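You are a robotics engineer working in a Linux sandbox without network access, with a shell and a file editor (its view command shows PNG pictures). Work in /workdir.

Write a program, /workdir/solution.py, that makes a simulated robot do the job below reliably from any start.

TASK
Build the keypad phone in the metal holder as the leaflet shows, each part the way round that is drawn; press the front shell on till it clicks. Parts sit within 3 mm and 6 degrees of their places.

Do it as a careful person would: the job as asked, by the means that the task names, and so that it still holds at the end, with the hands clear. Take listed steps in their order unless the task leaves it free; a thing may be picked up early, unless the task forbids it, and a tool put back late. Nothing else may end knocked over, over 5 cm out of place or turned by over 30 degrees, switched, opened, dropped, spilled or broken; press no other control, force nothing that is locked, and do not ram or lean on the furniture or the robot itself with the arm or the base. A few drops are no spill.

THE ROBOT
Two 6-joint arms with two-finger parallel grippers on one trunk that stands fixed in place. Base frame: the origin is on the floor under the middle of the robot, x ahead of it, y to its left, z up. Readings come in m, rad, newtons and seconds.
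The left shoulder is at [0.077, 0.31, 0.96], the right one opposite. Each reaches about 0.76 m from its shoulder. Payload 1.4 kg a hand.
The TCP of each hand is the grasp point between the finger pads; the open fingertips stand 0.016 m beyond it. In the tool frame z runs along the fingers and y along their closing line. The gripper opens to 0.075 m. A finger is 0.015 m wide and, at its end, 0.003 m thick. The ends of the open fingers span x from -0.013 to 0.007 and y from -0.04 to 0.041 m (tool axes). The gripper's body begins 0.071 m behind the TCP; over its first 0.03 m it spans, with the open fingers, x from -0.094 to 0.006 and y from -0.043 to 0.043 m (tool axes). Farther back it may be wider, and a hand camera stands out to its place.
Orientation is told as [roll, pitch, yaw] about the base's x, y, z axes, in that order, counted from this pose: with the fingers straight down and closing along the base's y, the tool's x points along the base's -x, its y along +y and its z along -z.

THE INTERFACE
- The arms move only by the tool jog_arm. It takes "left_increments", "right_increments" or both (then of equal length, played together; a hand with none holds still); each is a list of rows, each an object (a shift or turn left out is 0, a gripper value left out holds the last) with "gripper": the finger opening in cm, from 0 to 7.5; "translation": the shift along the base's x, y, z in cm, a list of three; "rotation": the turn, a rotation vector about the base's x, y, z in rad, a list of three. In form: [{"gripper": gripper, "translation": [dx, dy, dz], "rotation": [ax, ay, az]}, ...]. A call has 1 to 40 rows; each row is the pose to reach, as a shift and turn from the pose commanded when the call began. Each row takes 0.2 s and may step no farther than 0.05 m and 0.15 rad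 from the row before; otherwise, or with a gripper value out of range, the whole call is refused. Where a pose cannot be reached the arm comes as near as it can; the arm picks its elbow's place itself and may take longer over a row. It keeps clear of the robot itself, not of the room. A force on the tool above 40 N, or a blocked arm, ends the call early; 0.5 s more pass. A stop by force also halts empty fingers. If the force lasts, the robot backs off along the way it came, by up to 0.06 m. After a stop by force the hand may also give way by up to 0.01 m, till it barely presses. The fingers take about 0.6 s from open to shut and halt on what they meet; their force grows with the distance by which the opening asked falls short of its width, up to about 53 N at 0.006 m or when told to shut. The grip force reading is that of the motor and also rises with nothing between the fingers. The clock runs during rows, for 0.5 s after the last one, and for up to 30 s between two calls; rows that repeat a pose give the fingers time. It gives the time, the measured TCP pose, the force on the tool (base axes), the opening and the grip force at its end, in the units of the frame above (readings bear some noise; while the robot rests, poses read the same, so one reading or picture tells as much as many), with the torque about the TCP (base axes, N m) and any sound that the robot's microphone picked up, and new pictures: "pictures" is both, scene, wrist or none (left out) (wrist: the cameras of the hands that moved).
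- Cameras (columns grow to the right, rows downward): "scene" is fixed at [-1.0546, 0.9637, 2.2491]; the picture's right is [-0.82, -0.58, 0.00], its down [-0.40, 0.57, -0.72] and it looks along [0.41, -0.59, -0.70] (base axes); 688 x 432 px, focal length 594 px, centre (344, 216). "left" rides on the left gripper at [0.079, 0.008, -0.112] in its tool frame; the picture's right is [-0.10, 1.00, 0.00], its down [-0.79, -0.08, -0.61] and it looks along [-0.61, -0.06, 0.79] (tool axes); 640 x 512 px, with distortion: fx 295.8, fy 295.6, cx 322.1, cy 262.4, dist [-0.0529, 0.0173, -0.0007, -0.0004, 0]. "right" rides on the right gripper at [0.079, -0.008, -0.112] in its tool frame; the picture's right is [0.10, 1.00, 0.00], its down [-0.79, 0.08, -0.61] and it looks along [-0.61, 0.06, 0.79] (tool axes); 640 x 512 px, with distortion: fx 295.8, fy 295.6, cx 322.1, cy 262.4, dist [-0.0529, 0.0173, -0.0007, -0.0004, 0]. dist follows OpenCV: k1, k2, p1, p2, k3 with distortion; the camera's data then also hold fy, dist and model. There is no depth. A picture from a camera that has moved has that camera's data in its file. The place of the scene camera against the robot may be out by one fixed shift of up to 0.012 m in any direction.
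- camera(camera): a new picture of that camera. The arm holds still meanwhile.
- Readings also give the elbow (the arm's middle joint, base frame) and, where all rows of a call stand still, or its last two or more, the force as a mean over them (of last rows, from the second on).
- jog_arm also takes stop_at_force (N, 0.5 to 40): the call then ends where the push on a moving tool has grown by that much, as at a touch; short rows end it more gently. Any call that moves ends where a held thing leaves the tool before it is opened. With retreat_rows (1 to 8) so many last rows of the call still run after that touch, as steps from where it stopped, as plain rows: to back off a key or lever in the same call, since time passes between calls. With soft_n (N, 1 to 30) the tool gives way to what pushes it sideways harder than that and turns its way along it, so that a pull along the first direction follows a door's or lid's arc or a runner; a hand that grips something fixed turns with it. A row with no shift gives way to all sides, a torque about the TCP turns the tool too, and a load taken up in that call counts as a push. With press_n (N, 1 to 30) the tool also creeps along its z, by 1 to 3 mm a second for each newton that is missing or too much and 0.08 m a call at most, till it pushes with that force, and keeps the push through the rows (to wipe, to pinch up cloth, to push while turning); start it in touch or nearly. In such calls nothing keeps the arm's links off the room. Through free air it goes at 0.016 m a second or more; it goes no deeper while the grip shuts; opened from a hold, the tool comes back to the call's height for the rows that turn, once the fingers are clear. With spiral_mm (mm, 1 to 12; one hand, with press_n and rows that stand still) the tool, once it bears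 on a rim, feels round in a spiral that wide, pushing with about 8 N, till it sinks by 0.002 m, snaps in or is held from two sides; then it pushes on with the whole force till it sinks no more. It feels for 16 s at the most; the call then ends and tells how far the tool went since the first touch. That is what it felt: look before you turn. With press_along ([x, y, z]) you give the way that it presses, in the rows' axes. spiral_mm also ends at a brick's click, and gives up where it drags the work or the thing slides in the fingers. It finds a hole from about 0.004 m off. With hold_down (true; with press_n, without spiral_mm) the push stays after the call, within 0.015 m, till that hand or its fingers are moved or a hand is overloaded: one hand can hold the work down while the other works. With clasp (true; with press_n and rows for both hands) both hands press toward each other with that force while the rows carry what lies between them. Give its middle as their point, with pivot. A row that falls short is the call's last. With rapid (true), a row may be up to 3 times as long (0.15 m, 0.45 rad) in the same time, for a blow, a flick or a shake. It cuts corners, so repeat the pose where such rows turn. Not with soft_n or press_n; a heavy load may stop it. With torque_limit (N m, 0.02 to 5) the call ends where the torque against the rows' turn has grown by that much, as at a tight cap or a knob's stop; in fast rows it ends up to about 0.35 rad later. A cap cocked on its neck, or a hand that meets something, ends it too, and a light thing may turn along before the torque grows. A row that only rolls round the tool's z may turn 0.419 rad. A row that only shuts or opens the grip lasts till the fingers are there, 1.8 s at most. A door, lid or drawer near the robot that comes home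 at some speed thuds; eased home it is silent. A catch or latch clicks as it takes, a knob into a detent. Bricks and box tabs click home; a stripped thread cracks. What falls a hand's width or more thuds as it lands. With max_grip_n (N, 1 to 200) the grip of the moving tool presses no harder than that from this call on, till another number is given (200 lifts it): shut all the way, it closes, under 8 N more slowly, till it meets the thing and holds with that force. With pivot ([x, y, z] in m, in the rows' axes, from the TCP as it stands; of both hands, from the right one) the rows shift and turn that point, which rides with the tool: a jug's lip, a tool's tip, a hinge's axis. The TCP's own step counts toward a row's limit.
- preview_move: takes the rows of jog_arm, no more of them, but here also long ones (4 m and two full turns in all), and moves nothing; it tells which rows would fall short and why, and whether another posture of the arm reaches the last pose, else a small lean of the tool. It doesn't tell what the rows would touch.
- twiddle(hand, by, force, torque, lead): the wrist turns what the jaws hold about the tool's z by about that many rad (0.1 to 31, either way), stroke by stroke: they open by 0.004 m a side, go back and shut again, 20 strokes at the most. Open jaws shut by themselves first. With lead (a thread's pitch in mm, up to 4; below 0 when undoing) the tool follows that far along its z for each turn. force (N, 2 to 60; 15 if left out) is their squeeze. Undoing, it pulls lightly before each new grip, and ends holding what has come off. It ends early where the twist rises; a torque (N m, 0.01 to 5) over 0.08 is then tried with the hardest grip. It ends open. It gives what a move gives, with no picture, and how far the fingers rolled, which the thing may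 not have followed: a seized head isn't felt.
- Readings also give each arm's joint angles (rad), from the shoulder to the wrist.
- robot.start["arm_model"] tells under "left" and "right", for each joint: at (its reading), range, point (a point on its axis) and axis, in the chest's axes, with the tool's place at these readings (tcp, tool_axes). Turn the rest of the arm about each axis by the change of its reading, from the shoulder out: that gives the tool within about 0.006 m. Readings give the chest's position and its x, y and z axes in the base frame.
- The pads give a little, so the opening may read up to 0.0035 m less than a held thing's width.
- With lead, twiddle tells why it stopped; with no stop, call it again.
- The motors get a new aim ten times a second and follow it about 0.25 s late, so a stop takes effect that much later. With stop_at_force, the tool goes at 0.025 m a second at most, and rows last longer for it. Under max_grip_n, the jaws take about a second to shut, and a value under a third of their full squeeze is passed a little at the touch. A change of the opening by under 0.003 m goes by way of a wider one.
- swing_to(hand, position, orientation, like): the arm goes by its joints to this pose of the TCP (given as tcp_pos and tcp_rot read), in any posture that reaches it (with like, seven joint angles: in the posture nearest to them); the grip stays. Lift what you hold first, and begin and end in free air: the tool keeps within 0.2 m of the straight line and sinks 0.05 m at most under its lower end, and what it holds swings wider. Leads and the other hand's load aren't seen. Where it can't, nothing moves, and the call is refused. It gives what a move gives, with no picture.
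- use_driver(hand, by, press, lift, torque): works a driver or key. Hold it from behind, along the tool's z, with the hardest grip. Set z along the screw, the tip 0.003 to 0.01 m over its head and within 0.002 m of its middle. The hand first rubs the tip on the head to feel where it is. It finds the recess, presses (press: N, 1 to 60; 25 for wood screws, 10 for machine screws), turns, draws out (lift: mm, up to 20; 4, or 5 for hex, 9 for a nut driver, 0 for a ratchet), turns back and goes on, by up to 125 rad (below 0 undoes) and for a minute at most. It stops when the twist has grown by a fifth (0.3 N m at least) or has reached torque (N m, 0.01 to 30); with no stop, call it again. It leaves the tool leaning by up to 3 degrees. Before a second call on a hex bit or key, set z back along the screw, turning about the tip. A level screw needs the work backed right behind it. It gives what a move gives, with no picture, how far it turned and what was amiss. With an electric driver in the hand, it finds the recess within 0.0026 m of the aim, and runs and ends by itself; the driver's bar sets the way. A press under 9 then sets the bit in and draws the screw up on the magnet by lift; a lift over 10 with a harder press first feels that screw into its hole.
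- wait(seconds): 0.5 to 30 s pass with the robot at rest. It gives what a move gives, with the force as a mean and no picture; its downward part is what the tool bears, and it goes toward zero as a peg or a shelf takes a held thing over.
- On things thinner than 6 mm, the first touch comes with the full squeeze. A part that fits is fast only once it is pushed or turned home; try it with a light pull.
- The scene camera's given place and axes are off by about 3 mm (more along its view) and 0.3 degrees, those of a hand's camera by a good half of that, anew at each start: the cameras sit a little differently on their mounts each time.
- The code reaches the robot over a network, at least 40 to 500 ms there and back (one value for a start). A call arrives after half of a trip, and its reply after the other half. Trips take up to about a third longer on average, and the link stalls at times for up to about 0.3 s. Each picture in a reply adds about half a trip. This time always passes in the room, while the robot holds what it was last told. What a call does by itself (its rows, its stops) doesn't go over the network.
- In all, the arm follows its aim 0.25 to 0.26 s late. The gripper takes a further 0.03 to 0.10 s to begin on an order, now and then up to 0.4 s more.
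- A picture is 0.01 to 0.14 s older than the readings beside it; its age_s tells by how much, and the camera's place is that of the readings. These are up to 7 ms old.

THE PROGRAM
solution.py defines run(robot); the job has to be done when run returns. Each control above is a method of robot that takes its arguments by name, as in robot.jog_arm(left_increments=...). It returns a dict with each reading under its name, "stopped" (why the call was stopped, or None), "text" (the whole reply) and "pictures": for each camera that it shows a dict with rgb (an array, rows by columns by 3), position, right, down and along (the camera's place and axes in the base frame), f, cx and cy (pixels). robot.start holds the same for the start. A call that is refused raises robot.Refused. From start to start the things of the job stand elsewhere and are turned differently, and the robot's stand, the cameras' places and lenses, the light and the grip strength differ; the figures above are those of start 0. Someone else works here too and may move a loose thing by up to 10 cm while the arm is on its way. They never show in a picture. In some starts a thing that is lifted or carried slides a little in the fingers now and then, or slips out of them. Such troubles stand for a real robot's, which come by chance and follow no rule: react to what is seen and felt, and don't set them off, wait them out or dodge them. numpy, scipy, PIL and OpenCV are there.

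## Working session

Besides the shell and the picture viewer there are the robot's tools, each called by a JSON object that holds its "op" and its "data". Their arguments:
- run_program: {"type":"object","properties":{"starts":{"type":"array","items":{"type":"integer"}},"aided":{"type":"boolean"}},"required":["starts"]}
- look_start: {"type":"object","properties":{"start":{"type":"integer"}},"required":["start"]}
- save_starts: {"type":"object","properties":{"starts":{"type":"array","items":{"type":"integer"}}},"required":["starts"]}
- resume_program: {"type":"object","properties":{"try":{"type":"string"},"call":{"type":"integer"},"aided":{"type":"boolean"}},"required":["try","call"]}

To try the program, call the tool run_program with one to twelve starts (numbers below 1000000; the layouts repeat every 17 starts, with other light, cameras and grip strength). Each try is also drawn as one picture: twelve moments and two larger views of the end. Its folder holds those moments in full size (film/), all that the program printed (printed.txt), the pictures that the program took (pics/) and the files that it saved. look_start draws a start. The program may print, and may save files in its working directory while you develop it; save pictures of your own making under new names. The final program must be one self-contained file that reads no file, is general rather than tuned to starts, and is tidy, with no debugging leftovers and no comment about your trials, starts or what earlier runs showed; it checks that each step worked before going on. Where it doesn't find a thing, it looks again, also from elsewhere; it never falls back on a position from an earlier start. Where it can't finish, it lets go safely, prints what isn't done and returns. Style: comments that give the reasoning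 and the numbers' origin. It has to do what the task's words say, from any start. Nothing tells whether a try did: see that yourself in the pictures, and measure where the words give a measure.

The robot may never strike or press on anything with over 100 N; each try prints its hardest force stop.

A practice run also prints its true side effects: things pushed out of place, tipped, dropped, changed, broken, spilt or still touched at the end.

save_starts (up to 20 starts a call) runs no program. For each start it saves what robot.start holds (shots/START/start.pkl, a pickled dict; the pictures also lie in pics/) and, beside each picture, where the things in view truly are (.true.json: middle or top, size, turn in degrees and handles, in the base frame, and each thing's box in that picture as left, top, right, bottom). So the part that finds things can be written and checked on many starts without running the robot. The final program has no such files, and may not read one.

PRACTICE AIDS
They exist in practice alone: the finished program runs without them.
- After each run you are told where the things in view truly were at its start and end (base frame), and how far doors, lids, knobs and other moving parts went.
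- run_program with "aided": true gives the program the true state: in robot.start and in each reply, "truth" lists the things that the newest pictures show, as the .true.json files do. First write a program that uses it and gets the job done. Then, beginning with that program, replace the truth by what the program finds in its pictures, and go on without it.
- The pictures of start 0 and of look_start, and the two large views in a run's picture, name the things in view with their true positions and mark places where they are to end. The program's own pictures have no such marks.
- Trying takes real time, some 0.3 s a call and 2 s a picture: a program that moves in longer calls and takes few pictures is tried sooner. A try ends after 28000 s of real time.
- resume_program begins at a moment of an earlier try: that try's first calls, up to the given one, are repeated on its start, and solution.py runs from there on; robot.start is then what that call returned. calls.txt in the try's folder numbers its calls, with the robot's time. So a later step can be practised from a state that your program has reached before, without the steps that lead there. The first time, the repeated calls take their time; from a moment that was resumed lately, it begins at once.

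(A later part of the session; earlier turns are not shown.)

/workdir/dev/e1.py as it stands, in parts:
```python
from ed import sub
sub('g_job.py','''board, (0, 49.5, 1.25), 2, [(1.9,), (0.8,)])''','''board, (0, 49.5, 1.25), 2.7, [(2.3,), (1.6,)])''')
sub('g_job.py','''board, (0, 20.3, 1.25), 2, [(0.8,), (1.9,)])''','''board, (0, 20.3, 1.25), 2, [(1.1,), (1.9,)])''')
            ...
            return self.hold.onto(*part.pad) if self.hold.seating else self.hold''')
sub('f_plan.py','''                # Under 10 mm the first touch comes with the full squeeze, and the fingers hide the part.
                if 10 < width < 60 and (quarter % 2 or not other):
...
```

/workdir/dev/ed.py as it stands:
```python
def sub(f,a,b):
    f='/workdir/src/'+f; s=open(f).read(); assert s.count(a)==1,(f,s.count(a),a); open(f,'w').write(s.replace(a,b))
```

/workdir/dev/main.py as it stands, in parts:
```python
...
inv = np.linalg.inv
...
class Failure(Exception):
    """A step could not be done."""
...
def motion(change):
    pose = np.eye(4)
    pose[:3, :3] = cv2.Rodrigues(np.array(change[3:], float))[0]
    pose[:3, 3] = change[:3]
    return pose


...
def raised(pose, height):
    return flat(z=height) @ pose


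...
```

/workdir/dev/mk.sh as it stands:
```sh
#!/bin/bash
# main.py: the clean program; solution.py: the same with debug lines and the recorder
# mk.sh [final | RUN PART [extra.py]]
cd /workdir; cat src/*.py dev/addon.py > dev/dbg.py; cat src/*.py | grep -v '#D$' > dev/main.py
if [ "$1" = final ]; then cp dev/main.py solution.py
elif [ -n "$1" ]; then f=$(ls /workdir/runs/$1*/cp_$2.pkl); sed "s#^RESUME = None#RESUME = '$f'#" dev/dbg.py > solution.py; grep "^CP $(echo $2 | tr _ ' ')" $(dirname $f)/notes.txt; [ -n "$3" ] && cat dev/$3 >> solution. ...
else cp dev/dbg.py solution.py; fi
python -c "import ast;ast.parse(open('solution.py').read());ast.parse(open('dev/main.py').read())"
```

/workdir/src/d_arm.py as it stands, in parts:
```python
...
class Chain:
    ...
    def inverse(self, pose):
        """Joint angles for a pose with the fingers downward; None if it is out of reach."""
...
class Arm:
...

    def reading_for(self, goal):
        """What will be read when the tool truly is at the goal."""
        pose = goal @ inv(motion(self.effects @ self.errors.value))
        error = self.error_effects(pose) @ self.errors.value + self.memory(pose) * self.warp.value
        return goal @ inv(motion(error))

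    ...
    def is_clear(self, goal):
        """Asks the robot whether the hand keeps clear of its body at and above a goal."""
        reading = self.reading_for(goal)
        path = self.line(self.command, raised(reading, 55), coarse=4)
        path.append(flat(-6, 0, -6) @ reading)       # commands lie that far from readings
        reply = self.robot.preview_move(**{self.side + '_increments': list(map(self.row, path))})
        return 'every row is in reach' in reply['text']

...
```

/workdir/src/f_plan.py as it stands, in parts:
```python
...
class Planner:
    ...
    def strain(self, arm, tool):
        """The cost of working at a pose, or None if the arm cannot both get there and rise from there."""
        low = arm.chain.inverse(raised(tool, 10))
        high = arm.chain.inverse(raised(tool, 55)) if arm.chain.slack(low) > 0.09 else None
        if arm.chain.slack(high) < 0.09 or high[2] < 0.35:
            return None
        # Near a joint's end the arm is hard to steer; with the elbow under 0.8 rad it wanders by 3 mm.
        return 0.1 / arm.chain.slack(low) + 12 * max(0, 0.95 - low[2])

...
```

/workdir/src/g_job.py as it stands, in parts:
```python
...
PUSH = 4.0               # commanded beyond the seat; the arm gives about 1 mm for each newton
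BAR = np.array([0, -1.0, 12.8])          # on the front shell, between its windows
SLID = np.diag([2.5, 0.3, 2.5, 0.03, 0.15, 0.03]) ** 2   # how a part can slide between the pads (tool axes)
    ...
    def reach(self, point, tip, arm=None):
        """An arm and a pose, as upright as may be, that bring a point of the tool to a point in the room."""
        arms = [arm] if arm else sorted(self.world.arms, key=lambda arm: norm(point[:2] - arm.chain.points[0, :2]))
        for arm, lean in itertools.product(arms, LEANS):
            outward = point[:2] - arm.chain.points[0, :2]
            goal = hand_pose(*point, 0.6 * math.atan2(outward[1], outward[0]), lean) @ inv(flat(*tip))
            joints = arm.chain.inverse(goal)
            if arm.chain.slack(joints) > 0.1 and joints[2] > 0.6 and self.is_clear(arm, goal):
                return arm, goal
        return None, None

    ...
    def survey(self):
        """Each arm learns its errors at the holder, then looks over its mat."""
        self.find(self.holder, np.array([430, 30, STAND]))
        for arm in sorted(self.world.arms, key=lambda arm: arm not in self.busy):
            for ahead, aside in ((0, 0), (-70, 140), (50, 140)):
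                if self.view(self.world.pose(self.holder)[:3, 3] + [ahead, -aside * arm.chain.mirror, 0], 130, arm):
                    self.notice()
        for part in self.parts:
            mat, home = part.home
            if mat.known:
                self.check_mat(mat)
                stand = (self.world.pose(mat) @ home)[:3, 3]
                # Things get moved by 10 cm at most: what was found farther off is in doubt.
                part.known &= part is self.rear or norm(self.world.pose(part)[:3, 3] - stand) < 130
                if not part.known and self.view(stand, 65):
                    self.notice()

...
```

```bash
cd /workdir/dev && python - <<'E'
from ed import sub
sub('d_arm.py','''    def reading_for(self, goal):
        """What will be read when the tool truly is at the goal."""
        pose = goal @ inv(motion(self.effects @ self.errors.value))
''','''    def rough_reading(self, goal):
        """The reading at a goal, with the errors taken to be the same as here."""
        return goal @ inv(motion(self.effects @ self.errors.value))

    def reading_for(self, goal):
        """What will be read when the tool truly is at the goal."""
        pose = self.rough_reading(goal)
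''')
sub('d_arm.py','''        """Asks the robot whether the hand keeps clear of its body at and above a goal."""
        reading = self.reading_for(goal)
''','''        """Asks the robot whether the hand keeps clear of its body at and above a goal."""
        if self.chain.inverse(self.rough_reading(goal)) is None:
            return False
        reading = self.reading_for(goal)
''')
sub('f_plan.py','''        low = arm.chain.inverse(raised(tool, 10))
''','''        tool = arm.rough_reading(tool)
        low = arm.chain.inverse(raised(tool, 10))
''')
sub('g_job.py','''            joints = arm.chain.inverse(goal)
''','''            joints = arm.chain.inverse(arm.rough_reading(goal))
''')
E
cat ed.py; cat ../src/b_shapes.py
```

```text
def sub(f,a,b):
    f='/workdir/src/'+f; s=open(f).read(); assert s.count(a)==1,(f,s.count(a),a); open(f,'w').write(s.replace(a,b))
# --------------------------------------------------------------------------
# The things. Sizes were measured in close pictures from many sides. Each has
# its origin in the middle of its underside, with y toward the phone's top.
# --------------------------------------------------------------------------

TABLE = 740.0            # heights in the base frame: the bench,
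MAT = TABLE + 4          # the grey mats on it,
PLATE = TABLE + 10       # the holder's plate
STAND = MAT + 8          # and the narrow stands that the parts lie on

# An edge is known by the mix of log(R, G, B) that is greater on its inner side.
# Logarithms make this independent of brightness and colour cast.
CUES = {
    'red': (1, -1, 0), 'green': (-1, 1, 0), 'blue': (-1, 0, 1), 'yellow': (.5, .5, -1),
    'light': (.33, .33, .33), 'dark': (-.33, -.33, -.33), 'metal': (-1, -.5, 1.5),
    'mat': (-1, -.6, .8), 'navy': (-1, -.4, .7), 'lit red': (2, 0, 0), 'shaded red': (-2, 0, 0),
}
# Where a side wall faces the camera its foot is the edge that shows; where it
# faces away, its top. Printed marks show from everywhere.
MARK, TOP, FOOT = range(3)


class Shape:
    """Points along a thing's edges, and the solids that it fills."""

    def __init__(self, width, length, height, turns=1, pitch=2.0, tint=None):
        self.size = np.array([width, length, height])
        self.is_small = tint is not None
        self.tint = tint         # of a small part's top around its mark: log(R / G) and log(G / B)
        self.turns = turns       # how many ways round it looks the same
        self.pitch = pitch
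        self.rows, self.groups, self.solids, self.screens = [], [], [], []

    def line(self, start, end, outward, cue, kind, group):
        start, way = np.array(start, float), np.subtract(end, start)
        length = norm(way)
        if group not in self.groups:
            self.groups.append(group)
        count = max(1, round((length - 1) / self.pitch))
        inset = min(0.7, length / 2)         # corners are blurred
        for along in inset + (length - 2 * inset) * (np.arange(count) + 0.5) / count:
            self.rows.append(np.r_[start + way * along / length, way / length, outward,
                                   CUES[cue], kind, self.groups.index(group)])

    def ring(self, outline, z, cue, kind, group, hole=False, skip=None):
        for k, (a, b) in enumerate(zip(outline, np.roll(outline, -1, 0))):
            if k != skip:
                outward = np.array([b[1] - a[1], a[0] - b[0], 0]) / norm(b - a)
                self.line((*a, z), (*b, z), -outward if hole else outward, cue, kind, group)

    def block(self, outline, bottom, top, cue, foot=True):
        self.ring(outline, top, cue, TOP, 'outline')
        if foot:
            self.ring(outline, bottom, cue, FOOT, 'outline')
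        self.solids.append(prism(outline, bottom, top))

    def finish(self):
        rows = np.array(self.rows)
        self.points, self.tangents, self.outward, self.cues = np.split(rows[:, :12], 4, axis=1)
        self.kind, self.group = rows[:, 12:].T.astype(int)
        self.corners = np.c_[rectangle(0, 0, *self.size[:2]), np.zeros(4)]
        return self

    def facing(self, eye):
        """Which edge points the thing itself lets an eye see."""
        rays = eye - self.points
        front = (rays * self.outward).sum(1) > 0
        shown = (self.kind == MARK) | (front == (self.kind == FOOT))
        steep = rays[:, 2] > 0.2 * norm(rays, axis=1)
        return shown & steep & ~hidden(self.screens, eye, self.points, -0.25)


QUADRANTS = list(itertools.product((-1, 1), repeat=2))


def holder_shape():
    shape = Shape(86, 158, 4)        # its origin lies in the top of the plate
    shape.block(rectangle(0, 0, 85.9, 158.1, 5), -10, 0, 'metal', foot=False)
    shape.ring(rectangle(0, -73.15, 52, 6), 0, 'yellow', MARK, 'strip')
    for sx, sy in QUADRANTS:
        shape.ring(circle(sx * 37.05, sy * 73.1, 3.5, 12), 0.3, 'dark', MARK, 'screws')
        shape.solids.append(prism(rectangle(sx * 28, sy * 56, 3, 14), 0, 4))
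        shape.solids.append(prism(rectangle(sx * 18, sy * 63, 19, 3), 0, 4))
    return shape.finish()


def mat_shape(length, stands):
    """A mat with its stands (x, y, width, length); its y points away from the robot."""
    shape = Shape(170, length, 4, turns=2, pitch=6.0)
    for s in (-1, 1):
        x, y = s * 85, s * length / 2
        shape.line((x, 6 - length / 2, 3.75), (x, length / 2 - 6, 3.75), (s, 0, 0), 'mat', TOP, 'sides')
        shape.line((-79, y, 3.75), (79, y, 3.75), (0, s, 0), 'mat', TOP, 'ends')
    shape.solids = [prism(rectangle(0, 0, 170, length), 0, 3.75)]
    shape.solids += [prism(rectangle(*stand), 3.75, STAND - TABLE) for stand in stands]
    return shape.finish()


def rear_shape():
    shape = Shape(52, 122, 3.5)      # height of the rim; the corner posts stand higher
    for s in (-1, 1):
        for z, kind, side, end in ((3.5, TOP, 46, 13), (0, FOOT, 56, 21)):
            shape.line((s * 26.15, -side, z), (s * 26.15, side, z), (s, 0, 0), 'red', kind, 'outline')
            shape.line((-end, s * 61.1, z), (end, s * 61.1, z), (0, s, 0), 'red', kind, 'outline')
        shape.line((s * 22.6, -46, 3.5), (s * 22.6, 46, 3.5), (-s, 0, 0), 'lit red', MARK, 'rim')
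        shape.line((-13, s * 57.75, 3.5), (13, s * 57.75, 3.5), (0, -s, 0), 'lit red', MARK, 'rim')
    for pocket in ((0, 14.1, 24.6, 13.6), (-9.5, 32.1, 12.6, 12.6), (9.5, 32.1, 12.6, 12.6),
                   (0, 48.15, 16.6, 8.6)):
        shape.ring(rectangle(*pocket), 1.2, 'shaded red', FOOT, 'pockets', hole=True)
    shape.screens = [prism(rectangle(sx * 20, sy * 54, 10, 13), 3.5, 12) for sx, sy in QUADRANTS]
    shape.solids = shape.screens + [prism(rectangle(0, 0, 52, 122), 0, 3.7)]
    return shape.finish()


def front_shape():
    shape = Shape(52, 122, 12.8)
    shape.block(rectangle(0, 0, 51.9, 121.9, 4), 0, 12.8, 'red')
    shape.ring(rectangle(0, 22.15, 31.9, 34.8), 12.8, 'red', TOP, 'screen window', hole=True)
    shape.ring(rectangle(0, -29.1, 34.3, 44.2), 12.8, 'red', TOP, 'key window', hole=True)
    shape.ring(rectangle(0, 49.45, 12.1, 1.9), 12.8, 'red', MARK, 'slot', hole=True)
    return shape.finish()


def board_shape():
    shape = Shape(40.7, 110.6, 1.25)
    for z, kind in ((1.25, TOP), (0, FOOT)):     # the stretches that are free of guides
        for s in (-1, 1):
            for a, b in ((-42, -17), (8, 31)):
                shape.line((s * 20.35, a, z), (s * 20.35, b, z), (s, 0, 0), 'green', kind, 'outline')
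            shape.line((s * 11, 55.3, z), (s * 19, 55.3, z), (0, 1, 0), 'green', kind, 'outline')
        shape.line((-7, -55.3, z), (7, -55.3, z), (0, -1, 0), 'green', kind, 'outline')
    shape.ring(rectangle(0, 21.1, 26.2, 30.25), 1.25, 'green', MARK, 'outline', hole=True)     # the shield
    for column, row in itertools.product((-1, 0, 1), range(6)):
        shape.ring(circle(10.9 * column, -9.36 - 7.51 * row, 2.2, 6), 1.25, 'red', MARK, 'dots')
    shape.solids = [prism(rectangle(0, 0, 40.7, 110.6), 0, 1.25),
                    prism(rectangle(0, 49.5, 16, 9), 1.25, 2.8)]
    return shape.finish()


def battery_shape():
    shape = Shape(36, 52, 6.7)
    shape.ring(rectangle(0, -2.7, 36.15, 47), 6.7, 'blue', TOP, 'outline', skip=1)
    shape.ring(rectangle(0, 0, 36.15, 52.4), 0, 'blue', FOOT, 'outline')
    shape.line((-18, 20.8, 6.7), (18, 20.8, 6.7), (0, 1, 0), 'blue', MARK, 'strip')
    shape.ring(rectangle(0, 23.5, 36.15, 5.4), 6.7, 'light', MARK, 'strip', skip=3)
    for x in (4.03, 9.06, 14.09):
        shape.ring(rectangle(x, 23.6, 3.2, 3.5), 6.7, 'yellow', MARK, 'strip')
    shape.solids = [prism(rectangle(0, 0, 36, 52), 0, 6.7)]
    return shape.finish()


def display_shape():
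    shape = Shape(34.7, 43, 4.5)
    shape.block(rectangle(0, 0, 34.7, 43), 0, 4.5, 'light', foot=False)
    shape.ring(rectangle(0, 2.45, 32, 35.5), 4.5, 'dark', MARK, 'screen')
    shape.ring(rectangle(0, -19.13, 22.1, 4.75), 4.5, 'yellow', MARK, 'flex')
    return shape.finish()


def keypad_shape():
    shape = Shape(36, 46, 4.2)       # height of the base; the keys stand on it
    shape.block(rectangle(0, 0, 36.05, 46.15, 2), 0, 4.2, 'light')
    for column, row in itertools.product((-1, 0, 1), range(4)):
        shape.ring(rectangle(10.93 * column, 7.52 * row - 18, 9.95, 6.4), 7.2, 'light', TOP, 'keys')
    shape.ring(rectangle(-10.55, 14.25, 10.85, 12.7), 7.2, 'green', MARK, 'green key')
    shape.ring(rectangle(10.55, 14.25, 10.85, 12.7), 7.2, 'red', MARK, 'red key')
    shape.screens = [prism(rectangle(0, -0.45, 31.8, 41.5), 4.2, 7.2)]
    shape.solids += shape.screens
    return shape.finish()


def small_shape(size, radius, turns, tint, cue, marks, mark_cue):
    """Its edges are rounded, so its outline lies 0.2 mm within its size."""
    shape = Shape(*size, turns=turns, pitch=1.2, tint=tint)
    outline = rectangle(0, 0, size[0] - 0.4, size[1] - 0.4, radius)
    shape.ring(outline, size[2] - 0.2, cue, MARK, 'outline')     # it shows against a wall too
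    shape.ring(outline, 0.2, cue, FOOT, 'outline')
    shape.solids = [prism(outline, 0.2, size[2] - 0.2)]
    for outline in marks:
        shape.ring(outline, size[2] + 0.1, mark_cue, MARK, 'mark')
    return shape.finish()


def speaker_shape():
    return small_shape((24, 13, 6.8), 2.5, 2, (0.05, 0.05), 'dark', [rectangle(0, 0, 18.7, 8.3, 4)], 'light')


def torch_shape():
    lamps = [rectangle(x, 0, 4.95, 4.95) for x in (-4, 4)]
    return small_shape((16.2, 8.3, 6.7), 0, 2, (0.1, 0.15), 'light', lamps, 'yellow')


def lens_shape():
    return small_shape((12, 12, 6.8), 0, 4, (0.4, 0.5), 'yellow', [rectangle(0, 0, 7.05, 7.05)], 'dark')


def motor_shape():
    shape = Shape(12, 12, 6.8, turns=4, tint=(0.05, 0.05))       # its side is a mirror and shows no edge
    shape.ring(circle(0, 0, 5.7, 24), 6.6, 'light', MARK, 'outline')
    shape.ring(circle(0, 0, 3.5, 20), 6.9, 'navy', MARK, 'mark')
    shape.solids = [prism(circle(0, 0, 6, 12), 0, 6.8)]
    return shape.finish()


def earpiece_shape():
    return small_shape((14, 7, 4.8), 0, 2, (0.2, 0.6), 'yellow', [rectangle(0, 0, 9, 3.05)], 'dark')


# A finger is a blade. Its edge on the camera's side runs along the tool's z to
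# this corner; its flat end is 13 mm wide and 2.7 mm thick, and from there it
# widens by 0.7 and thickens by 0.16 mm for each mm (fitted to its silhouette).
# It touches a floor 1.3 mm sooner than the silhouette says.
FINGERTIP = np.array([7.0, 0.0, 17.3])
FINGER_POINTS = np.array([(x, y, FINGERTIP[2] - back) for back in (0, 2, 4, 7, 11, 16, 24, 34)
                          for x in np.linspace(7, -6 - 0.7 * back, 8)
                          for y in (0, 2.7 + 0.16 * back)])


def fingers_shape(opening):
    shape = Shape(13, opening, 0, pitch=1.5)
    tip, back = (7, 0, 16), (7, 2.68, 16)
    bend, root, heel = (7.6, 7.12, -11.66), (8.13, 12.05, -25), (-6, 0, 16)
    for s in (-1, 1):
        for a, b, outward in ((tip, back, (0, 0, 1)), (back, bend, (0, s, 0)),
                              (bend, root, (0, s, 0)), (tip, heel, (0, -s, 0))):
            ends = [(x, s * (opening / 2 + y), z) for x, y, z in (a, b)]
            shape.line(*ends, outward, 'dark', MARK, 'outline')
    return shape.finish()


def gripper_solids(opening):
    """What the fingers and their body hide from the hand's camera."""
    blade = [(7, 0, 16), (-6, 0, 16), (7, 3, 16), (-6, 3, 16)]
    blade += [(x, y, -71) for x in (9, -72) for y in (0, 27)]
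    solids = [convex([(x, s * (opening / 2 + y), z) for x, y, z in blade]) for s in (-1, 1)]
    return solids + [convex(list(itertools.product((8, -100), (-62, 62), (-62, -110))))]
```

```bash
cd /workdir/dev && python - <<'E'
from ed import sub
sub('g_job.py','''        mat, home = part.home
        if part is self.motor and mat.known: ''','''        if self.peels == PEELS and not self.is_peeled:
            raise Failure(f'the {part.name} is jammed in the part under it, and is left rather than forced')
        mat, home = part.home
        if part is self.motor and mat.known: ''')
sub('g_job.py','''BAR = np.array''','''PEELS = 3                # tries at lifting a part off another that is caught in it
BAR = np.array''')
E
cd .. && bash dev/mk.sh
```

```text
(no output)
```

{"op": "run_program", "data": {"starts": [48,96,37,33]}}

```text
start 48: the program ran to its end; ended at 1020 s after 313 calls; force stops 0; side effects: none; picture: runs/038_start48/film.png
truly, at the start (base frame, m): rear shell middle [0.311, -0.122, 0.758], turned -137.0 degrees; small battery middle [0.3, 0.171, 0.755], turned 92.0 degrees; loudspeaker middle [0.38, 0.174, 0.755], turned 2.0 degrees; rear camera middle [0.435, 0.176, 0.755], turned -88.0 degrees; vibration motor middle [0.49, 0.178, 0.755], turned -88.0 degrees; torch module middle [0.453, 0.091, 0.755], turned 2.0 degrees; main board middle [0.296, -0.154, 0.754], turned -88.0 degrees; display module middle [0.28, -0.249, 0.754], turned 92.0 degrees; earpiece middle [0.355, -0.247, 0.754], turned -88.0 degrees; keypad middle [0.435, -0.244, 0.756], turned -88.0 degrees; front shell middle [0.468, -0.18, 0.75], turned 97.0 degrees; parts rest middle [0.378, -0.201, 0.746], turned -88.0 degrees; parts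 rest middle [0.392, 0.129, 0.746], turned -88.0 degrees; mended phone middle [0.305, -0.36, 0.748], turned -86.0 degrees; boxed charger middle [0.445, -0.36, 0.749], turned -95.0 degrees; brown mailer left inner wall middle [0.305, -0.481, 0.741], turned to -0.0 degrees (shut 90.0, open 0.0)
truly, at the end (base frame, m): rear shell middle [0.355, -0.02, 0.756], turned -90.0 degrees; main board middle [0.355, -0.02, 0.761], turned -90.0 degrees; display module middle [0.375, -0.02, 0.762], turned -90.0 degrees; keypad middle [0.327, -0.02, 0.764], turned -90.0 degrees; front shell middle [0.355, -0.02, 0.761], turned -90.0 degrees; mended phone middle [0.305, -0.36, 0.748], turned -86.0 degrees; brown mailer left inner wall middle [0.305, -0.481, 0.741], turned to -0.0 degrees (shut 90.0, open 0.0); brown mailer left wall top middle [0.305, -0.513, 0.741], turned to -0.0 degrees (shut 90.0, open 0.0); brown mailer left outer wall middle [0.305, -0.545, 0.741], turned to -0.0 degrees (shut 90.0, open 0.0); brown mailer left front ear middle [0.226, -0.555, 0.741], turned to -0.0 degrees (shut 90.0, open 0.0); brown mailer left back ear middle [0.384, -0.555, 0.741], turned to 0.0 degrees (shut 90.0, open 0.0); boxed charger middle [0.445, -0.36, 0.749], turned -95.0 degrees; brown mailer left lid wing middle [0.465, -0.564, 0.741], turned to 0.0 degrees (shut 90.0, open 0.0); brown mailer middle [0.305, -0.665, 0.741], turned -90.0 degrees; brown mailer front wall middle [0.225, -0.665, 0.741], turned to 0.0 degrees (shut 90.0, open 0.0); parts rest middle [0.378, -0.201, 0.746], turned -88.0 degrees
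truly, parts that move: brown mailer left inner wall turns from 90 (shut) to 0 (open) degrees: -0 at the start, -0 to -0 on the way, -0 at the end; brown mailer left wall top turns from 90 (shut) to 0 (open) degrees: -0 at the start, -0 to -0 on the way, -0 at the end; brown mailer left outer wall turns from 90 (shut) to 0 (open) degrees: -0 at the start, -0 to -0 on the way, -0 at the end; brown mailer left front ear turns from 90 (shut) to 0 (open) degrees: -0 at the start, -0 to -0 on the way, -0 at the end; brown mailer left back ear turns from 90 (shut) to 0 (open) degrees: 0 at the start, 0 to 0 on the way, 0 at the end; brown mailer left lid wing turns from 90 (shut) to 0 (open) degrees: 0 at the start, 0 to 0 on the way, 0 at the end; brown mailer front wall turns from 90 (shut) to 0 (open) degrees: 0 at the start, 0 to 0 on the way, 0 at the end
The phone is built, and its front shell has clicked on.
real seconds 1631

start 96: the program ran to its end; ended at 809 s after 299 calls; force stops 0; side effects: none; picture: runs/038_start96/film.png
truly, at the start (base frame, m): rear shell middle [0.465, -0.03, 0.76], turned 180.0 degrees; small battery middle [0.288, 0.185, 0.755], turned 92.0 degrees; loudspeaker middle [0.368, 0.187, 0.755], turned 2.0 degrees; rear camera middle [0.423, 0.189, 0.755], turned -88.0 degrees; vibration motor middle [0.478, 0.191, 0.755], turned -88.0 degrees; torch module middle [0.441, 0.105, 0.755], turned 2.0 degrees; main board middle [0.314, -0.145, 0.754], turned -94.0 degrees; display module middle [0.288, -0.239, 0.754], turned 86.0 degrees; earpiece middle [0.362, -0.244, 0.754], turned -94.0 degrees; keypad middle [0.442, -0.249, 0.756], turned -94.0 degrees; front shell middle [0.469, -0.159, 0.75], turned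 -94.0 degrees; parts rest middle [0.38, 0.143, 0.746], turned -88.0 degrees; parts rest middle [0.39, -0.201, 0.746], turned -94.0 degrees; mended phone middle [0.355, -0.36, 0.748], turned -86.0 degrees; boxed charger middle [0.495, -0.36, 0.749], turned -95.0 degrees; leaflet middle [0.694, -0.111, 0.873], turned -79.0 degrees
truly, at the end (base frame, m): rear shell middle [0.405, -0.02, 0.756], turned -90.0 degrees; small battery middle [0.382, -0.02, 0.755], turned -90.0 degrees; loudspeaker middle [0.42, -0.02, 0.755], turned 90.0 degrees; rear camera middle [0.437, -0.011, 0.755], turned -90.0 degrees; vibration motor middle [0.438, -0.03, 0.755], turned -90.0 degrees; torch module middle [0.454, -0.02, 0.755], turned 90.0 degrees; main board middle [0.406, -0.02, 0.761], turned -90.0 degrees; display module middle [0.426, -0.019, 0.762], turned -90.0 degrees; keypad middle [0.376, -0.019, 0.764], turned -90.0 degrees; front shell middle [0.405, -0.02, 0.761], turned -90.0 degrees; mended phone middle [0.355, -0.36, 0.748], turned -86.0 degrees; brown mailer left inner wall middle [0.355, -0.481, 0.741], turned to -0.0 degrees (shut 90.0, open 0.0); brown mailer left wall top middle [0.355, -0.512, 0.741], turned to -0.0 degrees (shut 90.0, open 0.0); brown mailer left front ear middle [0.276, -0.555, 0.741], turned to -0.0 degrees (shut 90.0, open 0.0); brown mailer left outer wall middle [0.355, -0.545, 0.741], turned to -0.0 degrees (shut 90.0, open 0.0); brown mailer left back ear middle [0.434, -0.555, 0.741], turned to 0.0 degrees (shut 90.0, open 0.0)
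truly, parts that move: brown mailer left inner wall turns from 90 (shut) to 0 (open) degrees: -0 at the start, -0 to -0 on the way, -0 at the end; brown mailer left wall top turns from 90 (shut) to 0 (open) degrees: -0 at the start, -0 to -0 on the way, -0 at the end; brown mailer left front ear turns from 90 (shut) to 0 (open) degrees: -0 at the start, -0 to -0 on the way, -0 at the end; brown mailer left outer wall turns from 90 (shut) to 0 (open) degrees: -0 at the start, -0 to -0 on the way, -0 at the end; brown mailer left back ear turns from 90 (shut) to 0 (open) degrees: 0 at the start, 0 to 0 on the way, 0 at the end
The phone is built, and its front shell has clicked on.
real seconds 1329

start 37: the program ran to its end; ended at 216 s after 71 calls; force stops 0; side effects: none; picture: runs/038_start37/film.png
truly, at the start (base frame, m): rear shell middle [0.346, -0.048, 0.759], turned -3.0 degrees; small battery middle [0.315, 0.24, 0.755], turned 90.0 degrees; loudspeaker middle [0.395, 0.24, 0.755], turned 0.0 degrees; rear camera middle [0.45, 0.24, 0.755], turned -90.0 degrees; vibration motor middle [0.505, 0.24, 0.755], turned -90.0 degrees; torch module middle [0.465, 0.155, 0.755], turned 0.0 degrees; main board middle [0.33, -0.087, 0.754], turned -92.0 degrees; display module middle [0.307, -0.181, 0.754], turned 88.0 degrees; earpiece middle [0.382, -0.183, 0.754], turned -92.0 degrees; keypad middle [0.462, -0.186, 0.756], turned -92.0 degrees; front shell middle [0.485, -0.095, 0.75], turned -92.0 degrees; parts rest middle [0.405, 0.195, 0.746], turned -90.0 degrees; parts rest middle [0.408, -0.139, 0.746], turned -92.0 degrees; mended phone middle [0.355, -0.31, 0.748], turned -86.0 degrees; boxed charger middle [0.495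, -0.31, 0.749], turned -95.0 degrees; brown mailer left inner wall middle [0.355, -0.431, 0.741], turned to -0.0 degrees (shut 90.0, open 0.0)
truly, at the end (base frame, m): rear shell middle [0.347, -0.049, 0.76], turned -5.0 degrees; small battery middle [0.315, 0.24, 0.755], turned 90.0 degrees; loudspeaker middle [0.395, 0.24, 0.755], turned 0.0 degrees; rear camera middle [0.45, 0.24, 0.755], turned -90.0 degrees; vibration motor middle [0.505, 0.24, 0.755], turned -90.0 degrees; torch module middle [0.465, 0.155, 0.755], turned 0.0 degrees; main board middle [0.33, -0.087, 0.755], turned -93.0 degrees; display module middle [0.307, -0.181, 0.754], turned 88.0 degrees; earpiece middle [0.382, -0.183, 0.754], turned -92.0 degrees; keypad middle [0.462, -0.186, 0.756], turned -92.0 degrees; front shell middle [0.485, -0.094, 0.75], turned -92.0 degrees; brown mailer left inner wall middle [0.355, -0.431, 0.741], turned to -0.0 degrees (shut 90.0, open 0.0); brown mailer left front ear middle [0.276, -0.505, 0.741], turned to -0.0 degrees (shut 90.0, open 0.0); brown mailer left wall top middle [0.355, -0.463, 0.741], turned to -0.0 degrees (shut 90.0, open 0.0); brown mailer left outer wall middle [0.355, -0.495, 0.741], turned to -0.0 degrees (shut 90.0, open 0.0); mended phone middle [0.355, -0.31, 0.748], turned -86.0 degrees
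truly, parts that move: brown mailer left inner wall turns from 90 (shut) to 0 (open) degrees: -0 at the start, -0 to -0 on the way, -0 at the end; brown mailer left front ear turns from 90 (shut) to 0 (open) degrees: -0 at the start, -0 to -0 on the way, -0 at the end; brown mailer left wall top turns from 90 (shut) to 0 (open) degrees: -0 at the start, -0 to -0 on the way, -0 at the end; brown mailer left outer wall turns from 90 (shut) to 0 (open) degrees: -0 at the start, -0 to -0 on the way, -0 at the end; brown mailer left back ear turns from 90 (shut) to 0 (open) degrees: 0 at the start, 0 to 0 on the way, 0 at the end
Trying again: the main board has come up with the rear shell.
Trying again: the main board has come up with the rear shell.
Trying again: the main board has come up with the rear shell.
Giving up: the rear shell is jammed in the part under it, and is left rather than forced. Not done: fitting the rear shell, fitting the battery, fitting the torch, fitting the loudspeaker, fitting the motor, fitting the rear camera, fitting the main board, fitting the earpiece, fitting the display, fitting the keypad, fitting the front shell, pressing the front shell on.
real seconds 359

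start 33: the program ran to its end; ended at 215 s after 72 calls; force stops 0; side effects: none; picture: runs/038_start33/film.png
truly, at the start (base frame, m): rear shell middle [0.46, -0.114, 0.758], turned -177.0 degrees; small battery middle [0.401, 0.167, 0.755], turned 92.0 degrees; loudspeaker middle [0.481, 0.17, 0.755], turned 2.0 degrees; rear camera middle [0.536, 0.172, 0.755], turned -88.0 degrees; vibration motor middle [0.591, 0.174, 0.755], turned -88.0 degrees; torch module middle [0.554, 0.088, 0.755], turned 2.0 degrees; main board middle [0.43, -0.135, 0.754], turned -90.0 degrees; display module middle [0.41, -0.23, 0.754], turned 90.0 degrees; earpiece middle [0.485, -0.23, 0.754], turned -90.0 degrees; keypad middle [0.565, -0.23, 0.756], turned -90.0 degrees; front shell middle [0.574, -0.169, 0.75], turned 93.0 degrees; parts rest middle [0.51, -0.185, 0.746], turned -90.0 degrees; mended phone middle [0.455, -0.36, 0.748], turned -86.0 degrees; boxed charger middle [0.595, -0.36, 0.749], turned -95.0 degrees; brown mailer left inner wall middle [0.455, -0.481, 0.741], turned to -0.0 degrees (shut 90.0, open 0.0); brown mailer left wall top middle [0.455, -0.513, 0.741], turned to -0.0 degrees (shut 90.0, open 0.0)
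truly, at the end (base frame, m): rear shell middle [0.47, -0.117, 0.758], turned 178.0 degrees; vibration motor middle [0.591, 0.174, 0.755], turned -88.0 degrees; torch module middle [0.554, 0.088, 0.755], turned 2.0 degrees; main board middle [0.438, -0.135, 0.754], turned -95.0 degrees; display module middle [0.41, -0.23, 0.754], turned 90.0 degrees; earpiece middle [0.485, -0.23, 0.754], turned -90.0 degrees; keypad middle [0.565, -0.23, 0.756], turned -90.0 degrees; front shell middle [0.574, -0.169, 0.75], turned 93.0 degrees; brown mailer left front ear middle [0.376, -0.555, 0.741], turned to -0.0 degrees (shut 90.0, open 0.0); mended phone middle [0.455, -0.36, 0.748], turned -86.0 degrees; brown mailer left inner wall middle [0.455, -0.481, 0.741], turned to -0.0 degrees (shut 90.0, open 0.0); brown mailer left wall top middle [0.455, -0.513, 0.741], turned to -0.0 degrees (shut 90.0, open 0.0); brown mailer left outer wall middle [0.455, -0.545, 0.741], turned to -0.0 degrees (shut 90.0, open 0.0); brown mailer front wall middle [0.375, -0.665, 0.741], turned to 0.0 degrees (shut 90.0, open 0.0); brown mailer left back ear middle [0.534, -0.555, 0.741], turned to 0.0 degrees (shut 90.0, open 0.0); brown mailer middle [0.455, -0.665, 0.741], turned -90.0 degrees
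truly, parts that move: brown mailer left inner wall turns from 90 (shut) to 0 (open) degrees: -0 at the start, -0 to -0 on the way, -0 at the end; brown mailer left wall top turns from 90 (shut) to 0 (open) degrees: -0 at the start, -0 to -0 on the way, -0 at the end; brown mailer left front ear turns from 90 (shut) to 0 (open) degrees: -0 at the start, -0 to -0 on the way, -0 at the end; brown mailer left outer wall turns from 90 (shut) to 0 (open) degrees: -0 at the start, -0 to -0 on the way, -0 at the end; brown mailer front wall turns from 90 (shut) to 0 (open) degrees: 0 at the start, 0 to 0 on the way, 0 at the end; brown mailer left back ear turns from 90 (shut) to 0 (open) degrees: 0 at the start, 0 to 0 on the way, 0 at the end
Trying again: stopped in row 11 (right hand): the held thing left the tool; the commanded pose is now the measured one.
Trying again: the rear shell is not where it was.
Trying again: the main board has come up with the rear shell.
Trying again: the rear shell is not where it was.
Trying again: the main board has come up with the rear shell.
Giving up: the rear shell is jammed in the part under it, and is left rather than forced. Not done: fitting the rear shell, fitting the battery, fitting the torch, fitting the loudspeaker, fitting the motor, fitting the rear camera, fitting the main board, fitting the earpiece, fitting the display, fitting the keypad, fitting the front shell, pressing the front shell on.
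real seconds 363
```

```bash
cd /workdir; grep -n "found\|Trying\|PLAN front\|CP front" runs/037_start92/notes.txt | cut -d'|' -f1 | cut -c1-170; grep -B6 -A6 "front shell is not where" runs/037_start92/notes.txt | cut -c1-250; echo; grep -l "not where it was\|has moved" runs/*/notes.txt | wc -l; grep -h "Trying again" runs/0[23]*/notes.txt | sed 's/row [0-9]*//' | sort | uniq -c | sort -rn | head -40
```

```text
2:[3 9s l] found holder [445.53 125.7  750.  ] -87.4 0.0 {'outline': np.float64(0.9814814814814815), 'strip': np.float64(1.0), 'screws': np.float64(0.8888888888888888)} 
3:[3 9s l] found front shell [542.16   7.07 743.34] 112.7 0.6 {'outline': np.float64(0.9760479041916168), 'screen window': np.float64(0.96875), 'key window': np.float64(0
4:[3 9s l] found main board [404.47  12.73 752.56] -98.4 0.6 {'outline': np.float64(0.9741379310344828), 'dots': np.float64(1.0)} 
5:[3 9s l] found right mat [476.6  -48.89 740.  ] 81.6 0.0 {'sides': np.float64(1.0), 'ends': np.float64(1.0)} 
6:[3 9s l] found display [371.04 -78.49 752.43] 81.5 0.1 {'outline': np.float64(0.9736842105263158), 'screen': np.float64(1.0), 'flex': np.float64(0.6153846153846154)} 
7:[3 9s l] found torch [485.78 247.83 751.82] 6.2 0.6 {'outline': np.float64(1.0), 'mark': np.float64(0.7916666666666666)} 
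8:[3 9s l] found earpiece [444.98 -89.69 752.01] 80.9 1.7 {'outline': np.float64(0.6888888888888889), 'mark': np.float64(0.8333333333333334)} 
10:[5 19s l] found motor [526.21 335.05 752.4 ] 25.7 0.4 {'outline': np.float64(0.9583333333333334), 'mark': np.float64(0.95)} 
11:[5 19s l] found rear camera [471.56 330.83 752.5 ] 4.3 0.9 {'outline': np.float64(0.9814814814814815), 'mark': np.float64(1.0)} 
13:[7 28s l] found rear shell [408.1  229.55 751.34] 103.2 0.3 {'outline': np.float64(0.9626865671641791), 'rim': np.float64(1.0), 'pockets': np.float64(1.0)} 
14:[7 28s l] found left mat [431.53 283.88 740.  ] 94.0 0.0 {'sides': np.float64(0.9846153846153847), 'ends': np.float64(1.0)} 
15:[7 28s l] found battery [338.8  322.59 752.41] 94.0 0.4 {'outline': np.float64(0.7529411764705882), 'strip': np.float64(1.0)} 
16:[7 28s l] found loudspeaker [418.51 328.25 751.7 ] 4.8 1.7 {'outline': np.float64(0.868421052631579), 'mark': np.float64(1.0)} 
20:[17 55s r] found keypad [ 520.87 -101.46  749.81] -101.3 1.4 {'outline': np.float64(0.5888888888888889), 'keys': np.float64(0.9047619047619048), 'green key': np.float6
296:Trying again: the earpiece sits too deep in the fingers.
423:CP front shell call 341
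424:[346 1045s l] PLAN front shell right lean 25 tip 6 width 52.0 gaps (4.5, 4.5) to right mat -90 yaw 21 cost 4.1 
448:[366 1112s r] PLAN front shell left lean 10 tip 6 width 52.0 gaps (4.5, 4.5) to rear shell 0 yaw -100 cost 0.8 
470:[384 1168s l] PLAN front shell left lean 15 tip 6 width 52.0 gaps (4.5, 4.5) to rear shell 0 yaw 0 cost 0.5 
472:Trying again: the front shell is not where it was.
476:[392 1192s l] found front shell [451.02 133.97 753.62] -89.8 0.9 {'outline': np.float64(0.8273809523809523), 'screen window': np.float64(0.75), 'key window': np.float
[378 1160s l] go [0.39 0.43 0.28] | holder:0.98/0 left m:1.00/0 right :1.00/0
[378 1160s l] unseen | holder:0.98/0 left m:1.00/0 right :1.00/0
[378 1160s l] at [-0.42  0.41 10.79] 0.7 [0.16 0.2  0.24] [-0.2, 0.3, 0.8] | holder:0.98/0 left m:1.00/0 right :1.00/0
[379 1163s l] sunk | holder:0.98/0 left m:1.00/0 right :1.00/0
[384 1168s l] PLAN front shell left lean 15 tip 6 width 52.0 gaps (4.5, 4.5) to rear shell 0 yaw 0 cost 0.5 | holder:0.98/1 left m:1.00/1 right :1.00/0
[385 1173s l] go [-1.38  0.09 -0.37] | holder:0.97/1 left m:1.00/0 right :1.00/0
Trying again: the front shell is not where it was.
[387 1180s l] go [0.46 0.01 0.53] | holder:0.99/0 left m:1.00/0 right :1.00/0 keypad:0.55/1
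[389 1185s l] go [ 0.19 -0.09 -0.4 ] | holder:0.99/0 left m:1.00/0 right :1.00/0 keypad:0.55/2
[392 1192s l] go [-0.35 -0.53  0.34] | holder:0.98/0 left m:1.00/0 right :1.00/0 keypad:0.57/1
[392 1192s l] found front shell [451.02 133.97 753.62] -89.8 0.9 {'outline': np.float64(0.8273809523809523), 'screen window': np.float64(0.75), 'key window': np.float64(0.9230769230769231), 'slot': np.float64(1.0)} | holder:0.98/0 front :0.84/2 left 
[394 1198s l] go [ 0.56  1.15 -0.41] | holder:0.98/1 front :0.83/3 left m:1.00/0 right :1.00/0 keypad:0.89/1
[394 1198s l] SEAT front shell [-0.04 -0.19 -0.12] 0.4 [ 0.02 -0.43 -0.26  0.19] | holder:0.98/1 front :0.83/3 left m:1.00/0 right :1.00/0 keypad:0.89/1

20
     13 Trying again: the main board is not down in its seat.
     13 Trying again: the main board has come up with the rear shell.
      9 Trying again: the keypad is not where it was.
      8 Trying again: the left arm cannot reach.
      8 Trying again: no grip on the display takes it to its seat.
      7 Trying again: the rear shell is not where it was.
      7 Trying again: no grip on the torch takes it to its seat.
      6 Trying again: the right arm cannot reach.
      6 Trying again: the loudspeaker is not where it was.
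      5 Trying again: stopped in  (right hand): the held thing left the tool; the commanded pose is now the measured one.
      4 Trying again: the battery is not where it was.
      4 Trying again: stopped in  (left hand): the held thing left the tool; the commanded pose is now the measured one.
      3 Trying again: the earpiece sits too deep in the fingers.
      3 Trying again: the earpiece does not go into its place.
      3 Trying again: the display is not where it was.
      2 Trying again: the torch has slid in the fingers.
      2 Trying again: the rear camera is not where it was.
      2 Trying again: the loudspeaker is not down in its seat.
      2 Trying again: the fingers did not close on the rear shell.
      2 Trying again: the display has moved.
      2 Trying again: no grip on the keypad takes it to its seat.
      1 Trying again: the torch is not where it was.
      1 Trying again: the torch does not go into its place.
      1 Trying again: the motor sits too deep in the fingers.
      1 Trying again: the motor is not down in its seat.
      1 Trying again: the loudspeaker has slid in the fingers.
      1 Trying again: the left arm fell short.
      1 Trying again: the keypad is not down in its seat.
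      1 Trying again: the front shell is not where it was.
      1 Trying again: the fingers do not get down around the rear shell.
      1 Trying again: the earpiece is not where it was.
      1 Trying again: the earpiece has slid in the fingers.
      1 Trying again: the battery is not down in its seat.
      1 Trying again: the battery has moved.
```

```bash
cd /workdir && sed -n 423,480p runs/037_start92/notes.txt | cut -c1-230
```

```text
CP front shell call 341
[346 1045s l] PLAN front shell right lean 25 tip 6 width 52.0 gaps (4.5, 4.5) to right mat -90 yaw 21 cost 4.1 | holder:0.99/2 front :0.96/1 rear s:1.00/1 main b:0.70/2 left m:1.00/1 right :1.00/0 keypad:0.94/3 displa:1.00/2 earpi
[347 1054s r] go [ 1.31 -1.68 -2.85] | holder:0.94/0 front :0.99/1 rear s:0.94/1 main b:1.00/2 left m:1.00/0 right :1.00/0 displa:0.71/1 earpie:0.69/12
[348 1057s r] go [ 0.89 -1.03  2.49] | holder:0.92/0 front :0.95/1 rear s:0.93/1 main b:1.00/1 left m:0.96/0 right :1.00/1 displa:0.64/1
[349 1060s r] go [-0.58  0.15  0.66] | holder:0.90/1 front :0.97/1 rear s:0.93/1 main b:1.00/1 left m:0.96/0 right :1.00/1 displa:0.76/1
[349 1060s r] hover [ 0.51  0.37 10.46] | holder:0.90/1 front :0.97/1 rear s:0.93/1 main b:1.00/1 left m:0.96/0 right :1.00/1 displa:0.76/1
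[350 1064s r] go [0.53 0.67 1.11] | holder:0.89/0 front :0.89/1 rear s:0.92/2 main b:1.00/1 left m:1.00/0 right :1.00/0 displa:0.65/1
[350 1064s r] down [0.85 0.43 1.11] | holder:0.89/0 front :0.89/1 rear s:0.92/2 main b:1.00/1 left m:1.00/0 right :1.00/0 displa:0.65/1
[351 1068s r] go [ 0.88  0.55 -0.66] | holder:0.84/1 front :0.96/2 rear s:0.96/2 main b:1.00/1 left m:1.00/0 right :0.97/1 displa:0.63/1
[351 1068s r] down [1.02 0.22 0.66] | holder:0.84/1 front :0.96/2 rear s:0.96/2 main b:1.00/1 left m:1.00/0 right :0.97/1 displa:0.63/1
[352 1072s r] go [-0.12  0.26  2.03] | holder:0.90/0 front :0.95/1 rear s:0.96/1 main b:1.00/1 left m:1.00/0 right :1.00/0 displa:0.64/0
[352 1072s r] down [0.02 0.29 2.04] | holder:0.90/0 front :0.95/1 rear s:0.96/1 main b:1.00/1 left m:1.00/0 right :1.00/0 displa:0.64/0
[353 1076s r] go [ 0.68 -0.08  1.05] | holder:0.87/0 front :0.93/1 rear s:0.92/1 main b:1.00/1 left m:1.00/0 right :1.00/0 displa:0.67/0
[353 1076s r] down [0.67 0.31 1.05] | holder:0.87/0 front :0.93/1 rear s:0.92/1 main b:1.00/1 left m:1.00/0 right :1.00/0 displa:0.67/0
[354 1080s r] go [-0.18  0.61 -0.08] | holder:0.90/0 front :0.92/0 rear s:0.96/1 left m:1.00/0 right :1.00/0 displa:0.64/1
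[354 1080s r] down [0.06 0.62 0.08] | holder:0.90/0 front :0.92/0 rear s:0.96/1 left m:1.00/0 right :1.00/0 displa:0.64/1
[356 1084s r] crept [1.82 0.1  1.97] | holder:0.90/0 front :0.92/0 rear s:0.96/1 left m:1.00/0 right :1.00/0 displa:0.64/1
[356 1084s r] shut 51.8 52.0 11.7 | holder:0.90/0 front :0.92/0 rear s:0.96/1 left m:1.00/0 right :1.00/0 displa:0.64/1
[357 1085s r] lifted 51.8 [ 2.66 -0.11  1.73  0.    0.01 -0.  ] [ 0.14 -0.01  0.73 -0.   -0.   -0.  ] | holder:0.93/3 front :0.96/3 rear s:0.97/0 main b:1.00/1 left m:0.96/0 right :1.00/0 displa:0.66/0 earpie:0.79/6
[358 1092s r] go [-0.04 -0.46 -0.04] | front :0.86/4 right :1.00/1 keypad:0.75/1 displa:0.66/1
[358 1092s r] at [-0.05  0.88 14.97] 1.05 [0.31 0.66 0.45] [-0.3, -0.5, 0.4] | front :0.86/4 right :1.00/1 keypad:0.75/1 displa:0.66/1
[359 1096s r] go [-0.47 -0.94 -0.21] | holder:0.74/0 front :0.90/3 rear s:0.90/3 left m:0.83/0 right :1.00/0 keypad:0.74/5 displa:0.73/1
[359 1096s r] at [0.22 1.05 2.98] 1.17 [0.24 0.47 0.33] [4.8, 3.1, -0.5] | holder:0.74/0 front :0.90/3 rear s:0.90/3 left m:0.83/0 right :1.00/0 keypad:0.74/5 displa:0.73/1
[360 1098s r] TOUCH [-0.17 -0.77 -0.63 -0.03] [1.0, 0.7, 4.1] | holder:0.60/1 front :0.89/3 rear s:0.82/2 right :1.00/1 keypad:0.76/4 displa:0.76/0
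[360 1098s r] at [-0.05  0.63  0.08] 0.77 [0.21 0.4  0.14] [1.0, 0.7, 4.1] | holder:0.60/1 front :0.89/3 rear s:0.82/2 right :1.00/1 keypad:0.76/4 displa:0.76/0
[366 1112s r] PLAN front shell left lean 10 tip 6 width 52.0 gaps (4.5, 4.5) to rear shell 0 yaw -100 cost 0.8 | holder:0.82/0 front :0.86/1 rear s:0.92/2 right :1.00/1 keypad:0.75/1
[367 1121s l] go [-0.36 -1.05  0.74] | holder:1.00/1 front :0.94/2 right :1.00/1
[368 1124s l] go [-0.17  1.37 -0.59] | holder:0.97/1 front :0.96/2 rear s:0.81/1 right :1.00/0
[369 1128s l] go [ 1.04 -1.08  2.63] | holder:1.00/1 front :0.97/1 rear s:1.00/0 right :1.00/0
[369 1128s l] hover [ 0.98  1.34 12.41] | holder:1.00/1 front :0.97/1 rear s:1.00/0 right :1.00/0
[370 1131s l] go [-0.34  0.64  0.31] | holder:0.96/1 front :0.96/2 rear s:0.83/0 right :1.00/0
[370 1131s l] down [0.51 0.43 0.25] | holder:0.96/1 front :0.96/2 rear s:0.83/0 right :1.00/0
[372 1135s l] crept [1.15 1.34 0.35] | holder:0.96/1 front :0.96/2 rear s:0.83/0 right :1.00/0
[372 1135s l] shut 51.8 52.0 12.8 | holder:0.96/1 front :0.96/2 rear s:0.83/0 right :1.00/0
[373 1136s l] lifted 51.8 [ 0.95 -0.04  0.42  0.    0.    0.  ] [-0.05 -0.27  0.24 -0.    0.    0.  ] | holder:1.00/1 front :0.96/1 rear s:0.93/1 right :1.00/1
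[374 1145s l] go [ 0.6   0.47 -0.63] | holder:0.99/0 front :0.79/1 rear s:1.00/0 left m:1.00/0 right :1.00/0
[374 1145s l] at [-0.61  0.46 25.85] 1.2 [0.19 0.22 0.3 ] [0.5, 0.2, 0.2] | holder:0.99/0 front :0.79/1 rear s:1.00/0 left m:1.00/0 right :1.00/0
[375 1148s l] go [0.82 0.37 1.12] | holder:0.98/1 front :0.83/0 rear s:1.00/0 left m:1.00/0 right :1.00/0
[375 1148s l] at [-0.34  0.73 15.59] 0.81 [0.17 0.2  0.28] [-0.1, 0.2, 1.0] | holder:0.98/1 front :0.83/0 rear s:1.00/0 left m:1.00/0 right :1.00/0
[376 1152s l] go [-1.17  0.28 -1.92] | holder:0.99/1 front :0.83/0 left m:1.00/0 right :1.00/1
[376 1152s l] at [-0.21 -1.28  8.59] 1.34 [0.16 0.21 0.25] [2.6, -1.1, -0.1] | holder:0.99/1 front :0.83/0 left m:1.00/0 right :1.00/1
[377 1156s l] go [-1.18 -0.59 -0.5 ] | holder:0.98/0 front :0.84/0 left m:1.00/0 right :1.00/0
[377 1156s l] at [ 0.6  -1.25 10.  ] 1.4 [0.16 0.21 0.24] [-0.5, 0.9, -0.4] | holder:0.98/0 front :0.84/0 left m:1.00/0 right :1.00/0
[378 1160s l] go [0.39 0.43 0.28] | holder:0.98/0 left m:1.00/0 right :1.00/0
[378 1160s l] unseen | holder:0.98/0 left m:1.00/0 right :1.00/0
[378 1160s l] at [-0.42  0.41 10.79] 0.7 [0.16 0.2  0.24] [-0.2, 0.3, 0.8] | holder:0.98/0 left m:1.00/0 right :1.00/0
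[379 1163s l] sunk | holder:0.98/0 left m:1.00/0 right :1.00/0
[384 1168s l] PLAN front shell left lean 15 tip 6 width 52.0 gaps (4.5, 4.5) to rear shell 0 yaw 0 cost 0.5 | holder:0.98/1 left m:1.00/1 right :1.00/0
[385 1173s l] go [-1.38  0.09 -0.37] | holder:0.97/1 left m:1.00/0 right :1.00/0
Trying again: the front shell is not where it was.
[387 1180s l] go [0.46 0.01 0.53] | holder:0.99/0 left m:1.00/0 right :1.00/0 keypad:0.55/1
[389 1185s l] go [ 0.19 -0.09 -0.4 ] | holder:0.99/0 left m:1.00/0 right :1.00/0 keypad:0.55/2
[392 1192s l] go [-0.35 -0.53  0.34] | holder:0.98/0 left m:1.00/0 right :1.00/0 keypad:0.57/1
[392 1192s l] found front shell [451.02 133.97 753.62] -89.8 0.9 {'outline': np.float64(0.8273809523809523), 'screen window': np.float64(0.75), 'key window': np.float64(0.9230769230769231), 'slot': np.float64(1.0)} | holder:0.98/0
[394 1198s l] go [ 0.56  1.15 -0.41] | holder:0.98/1 front :0.83/3 left m:1.00/0 right :1.00/0 keypad:0.89/1
[394 1198s l] SEAT front shell [-0.04 -0.19 -0.12] 0.4 [ 0.02 -0.43 -0.26  0.19] | holder:0.98/1 front :0.83/3 left m:1.00/0 right :1.00/0 keypad:0.89/1
CP press call 394
The phone is built, and its front shell has clicked on.
```

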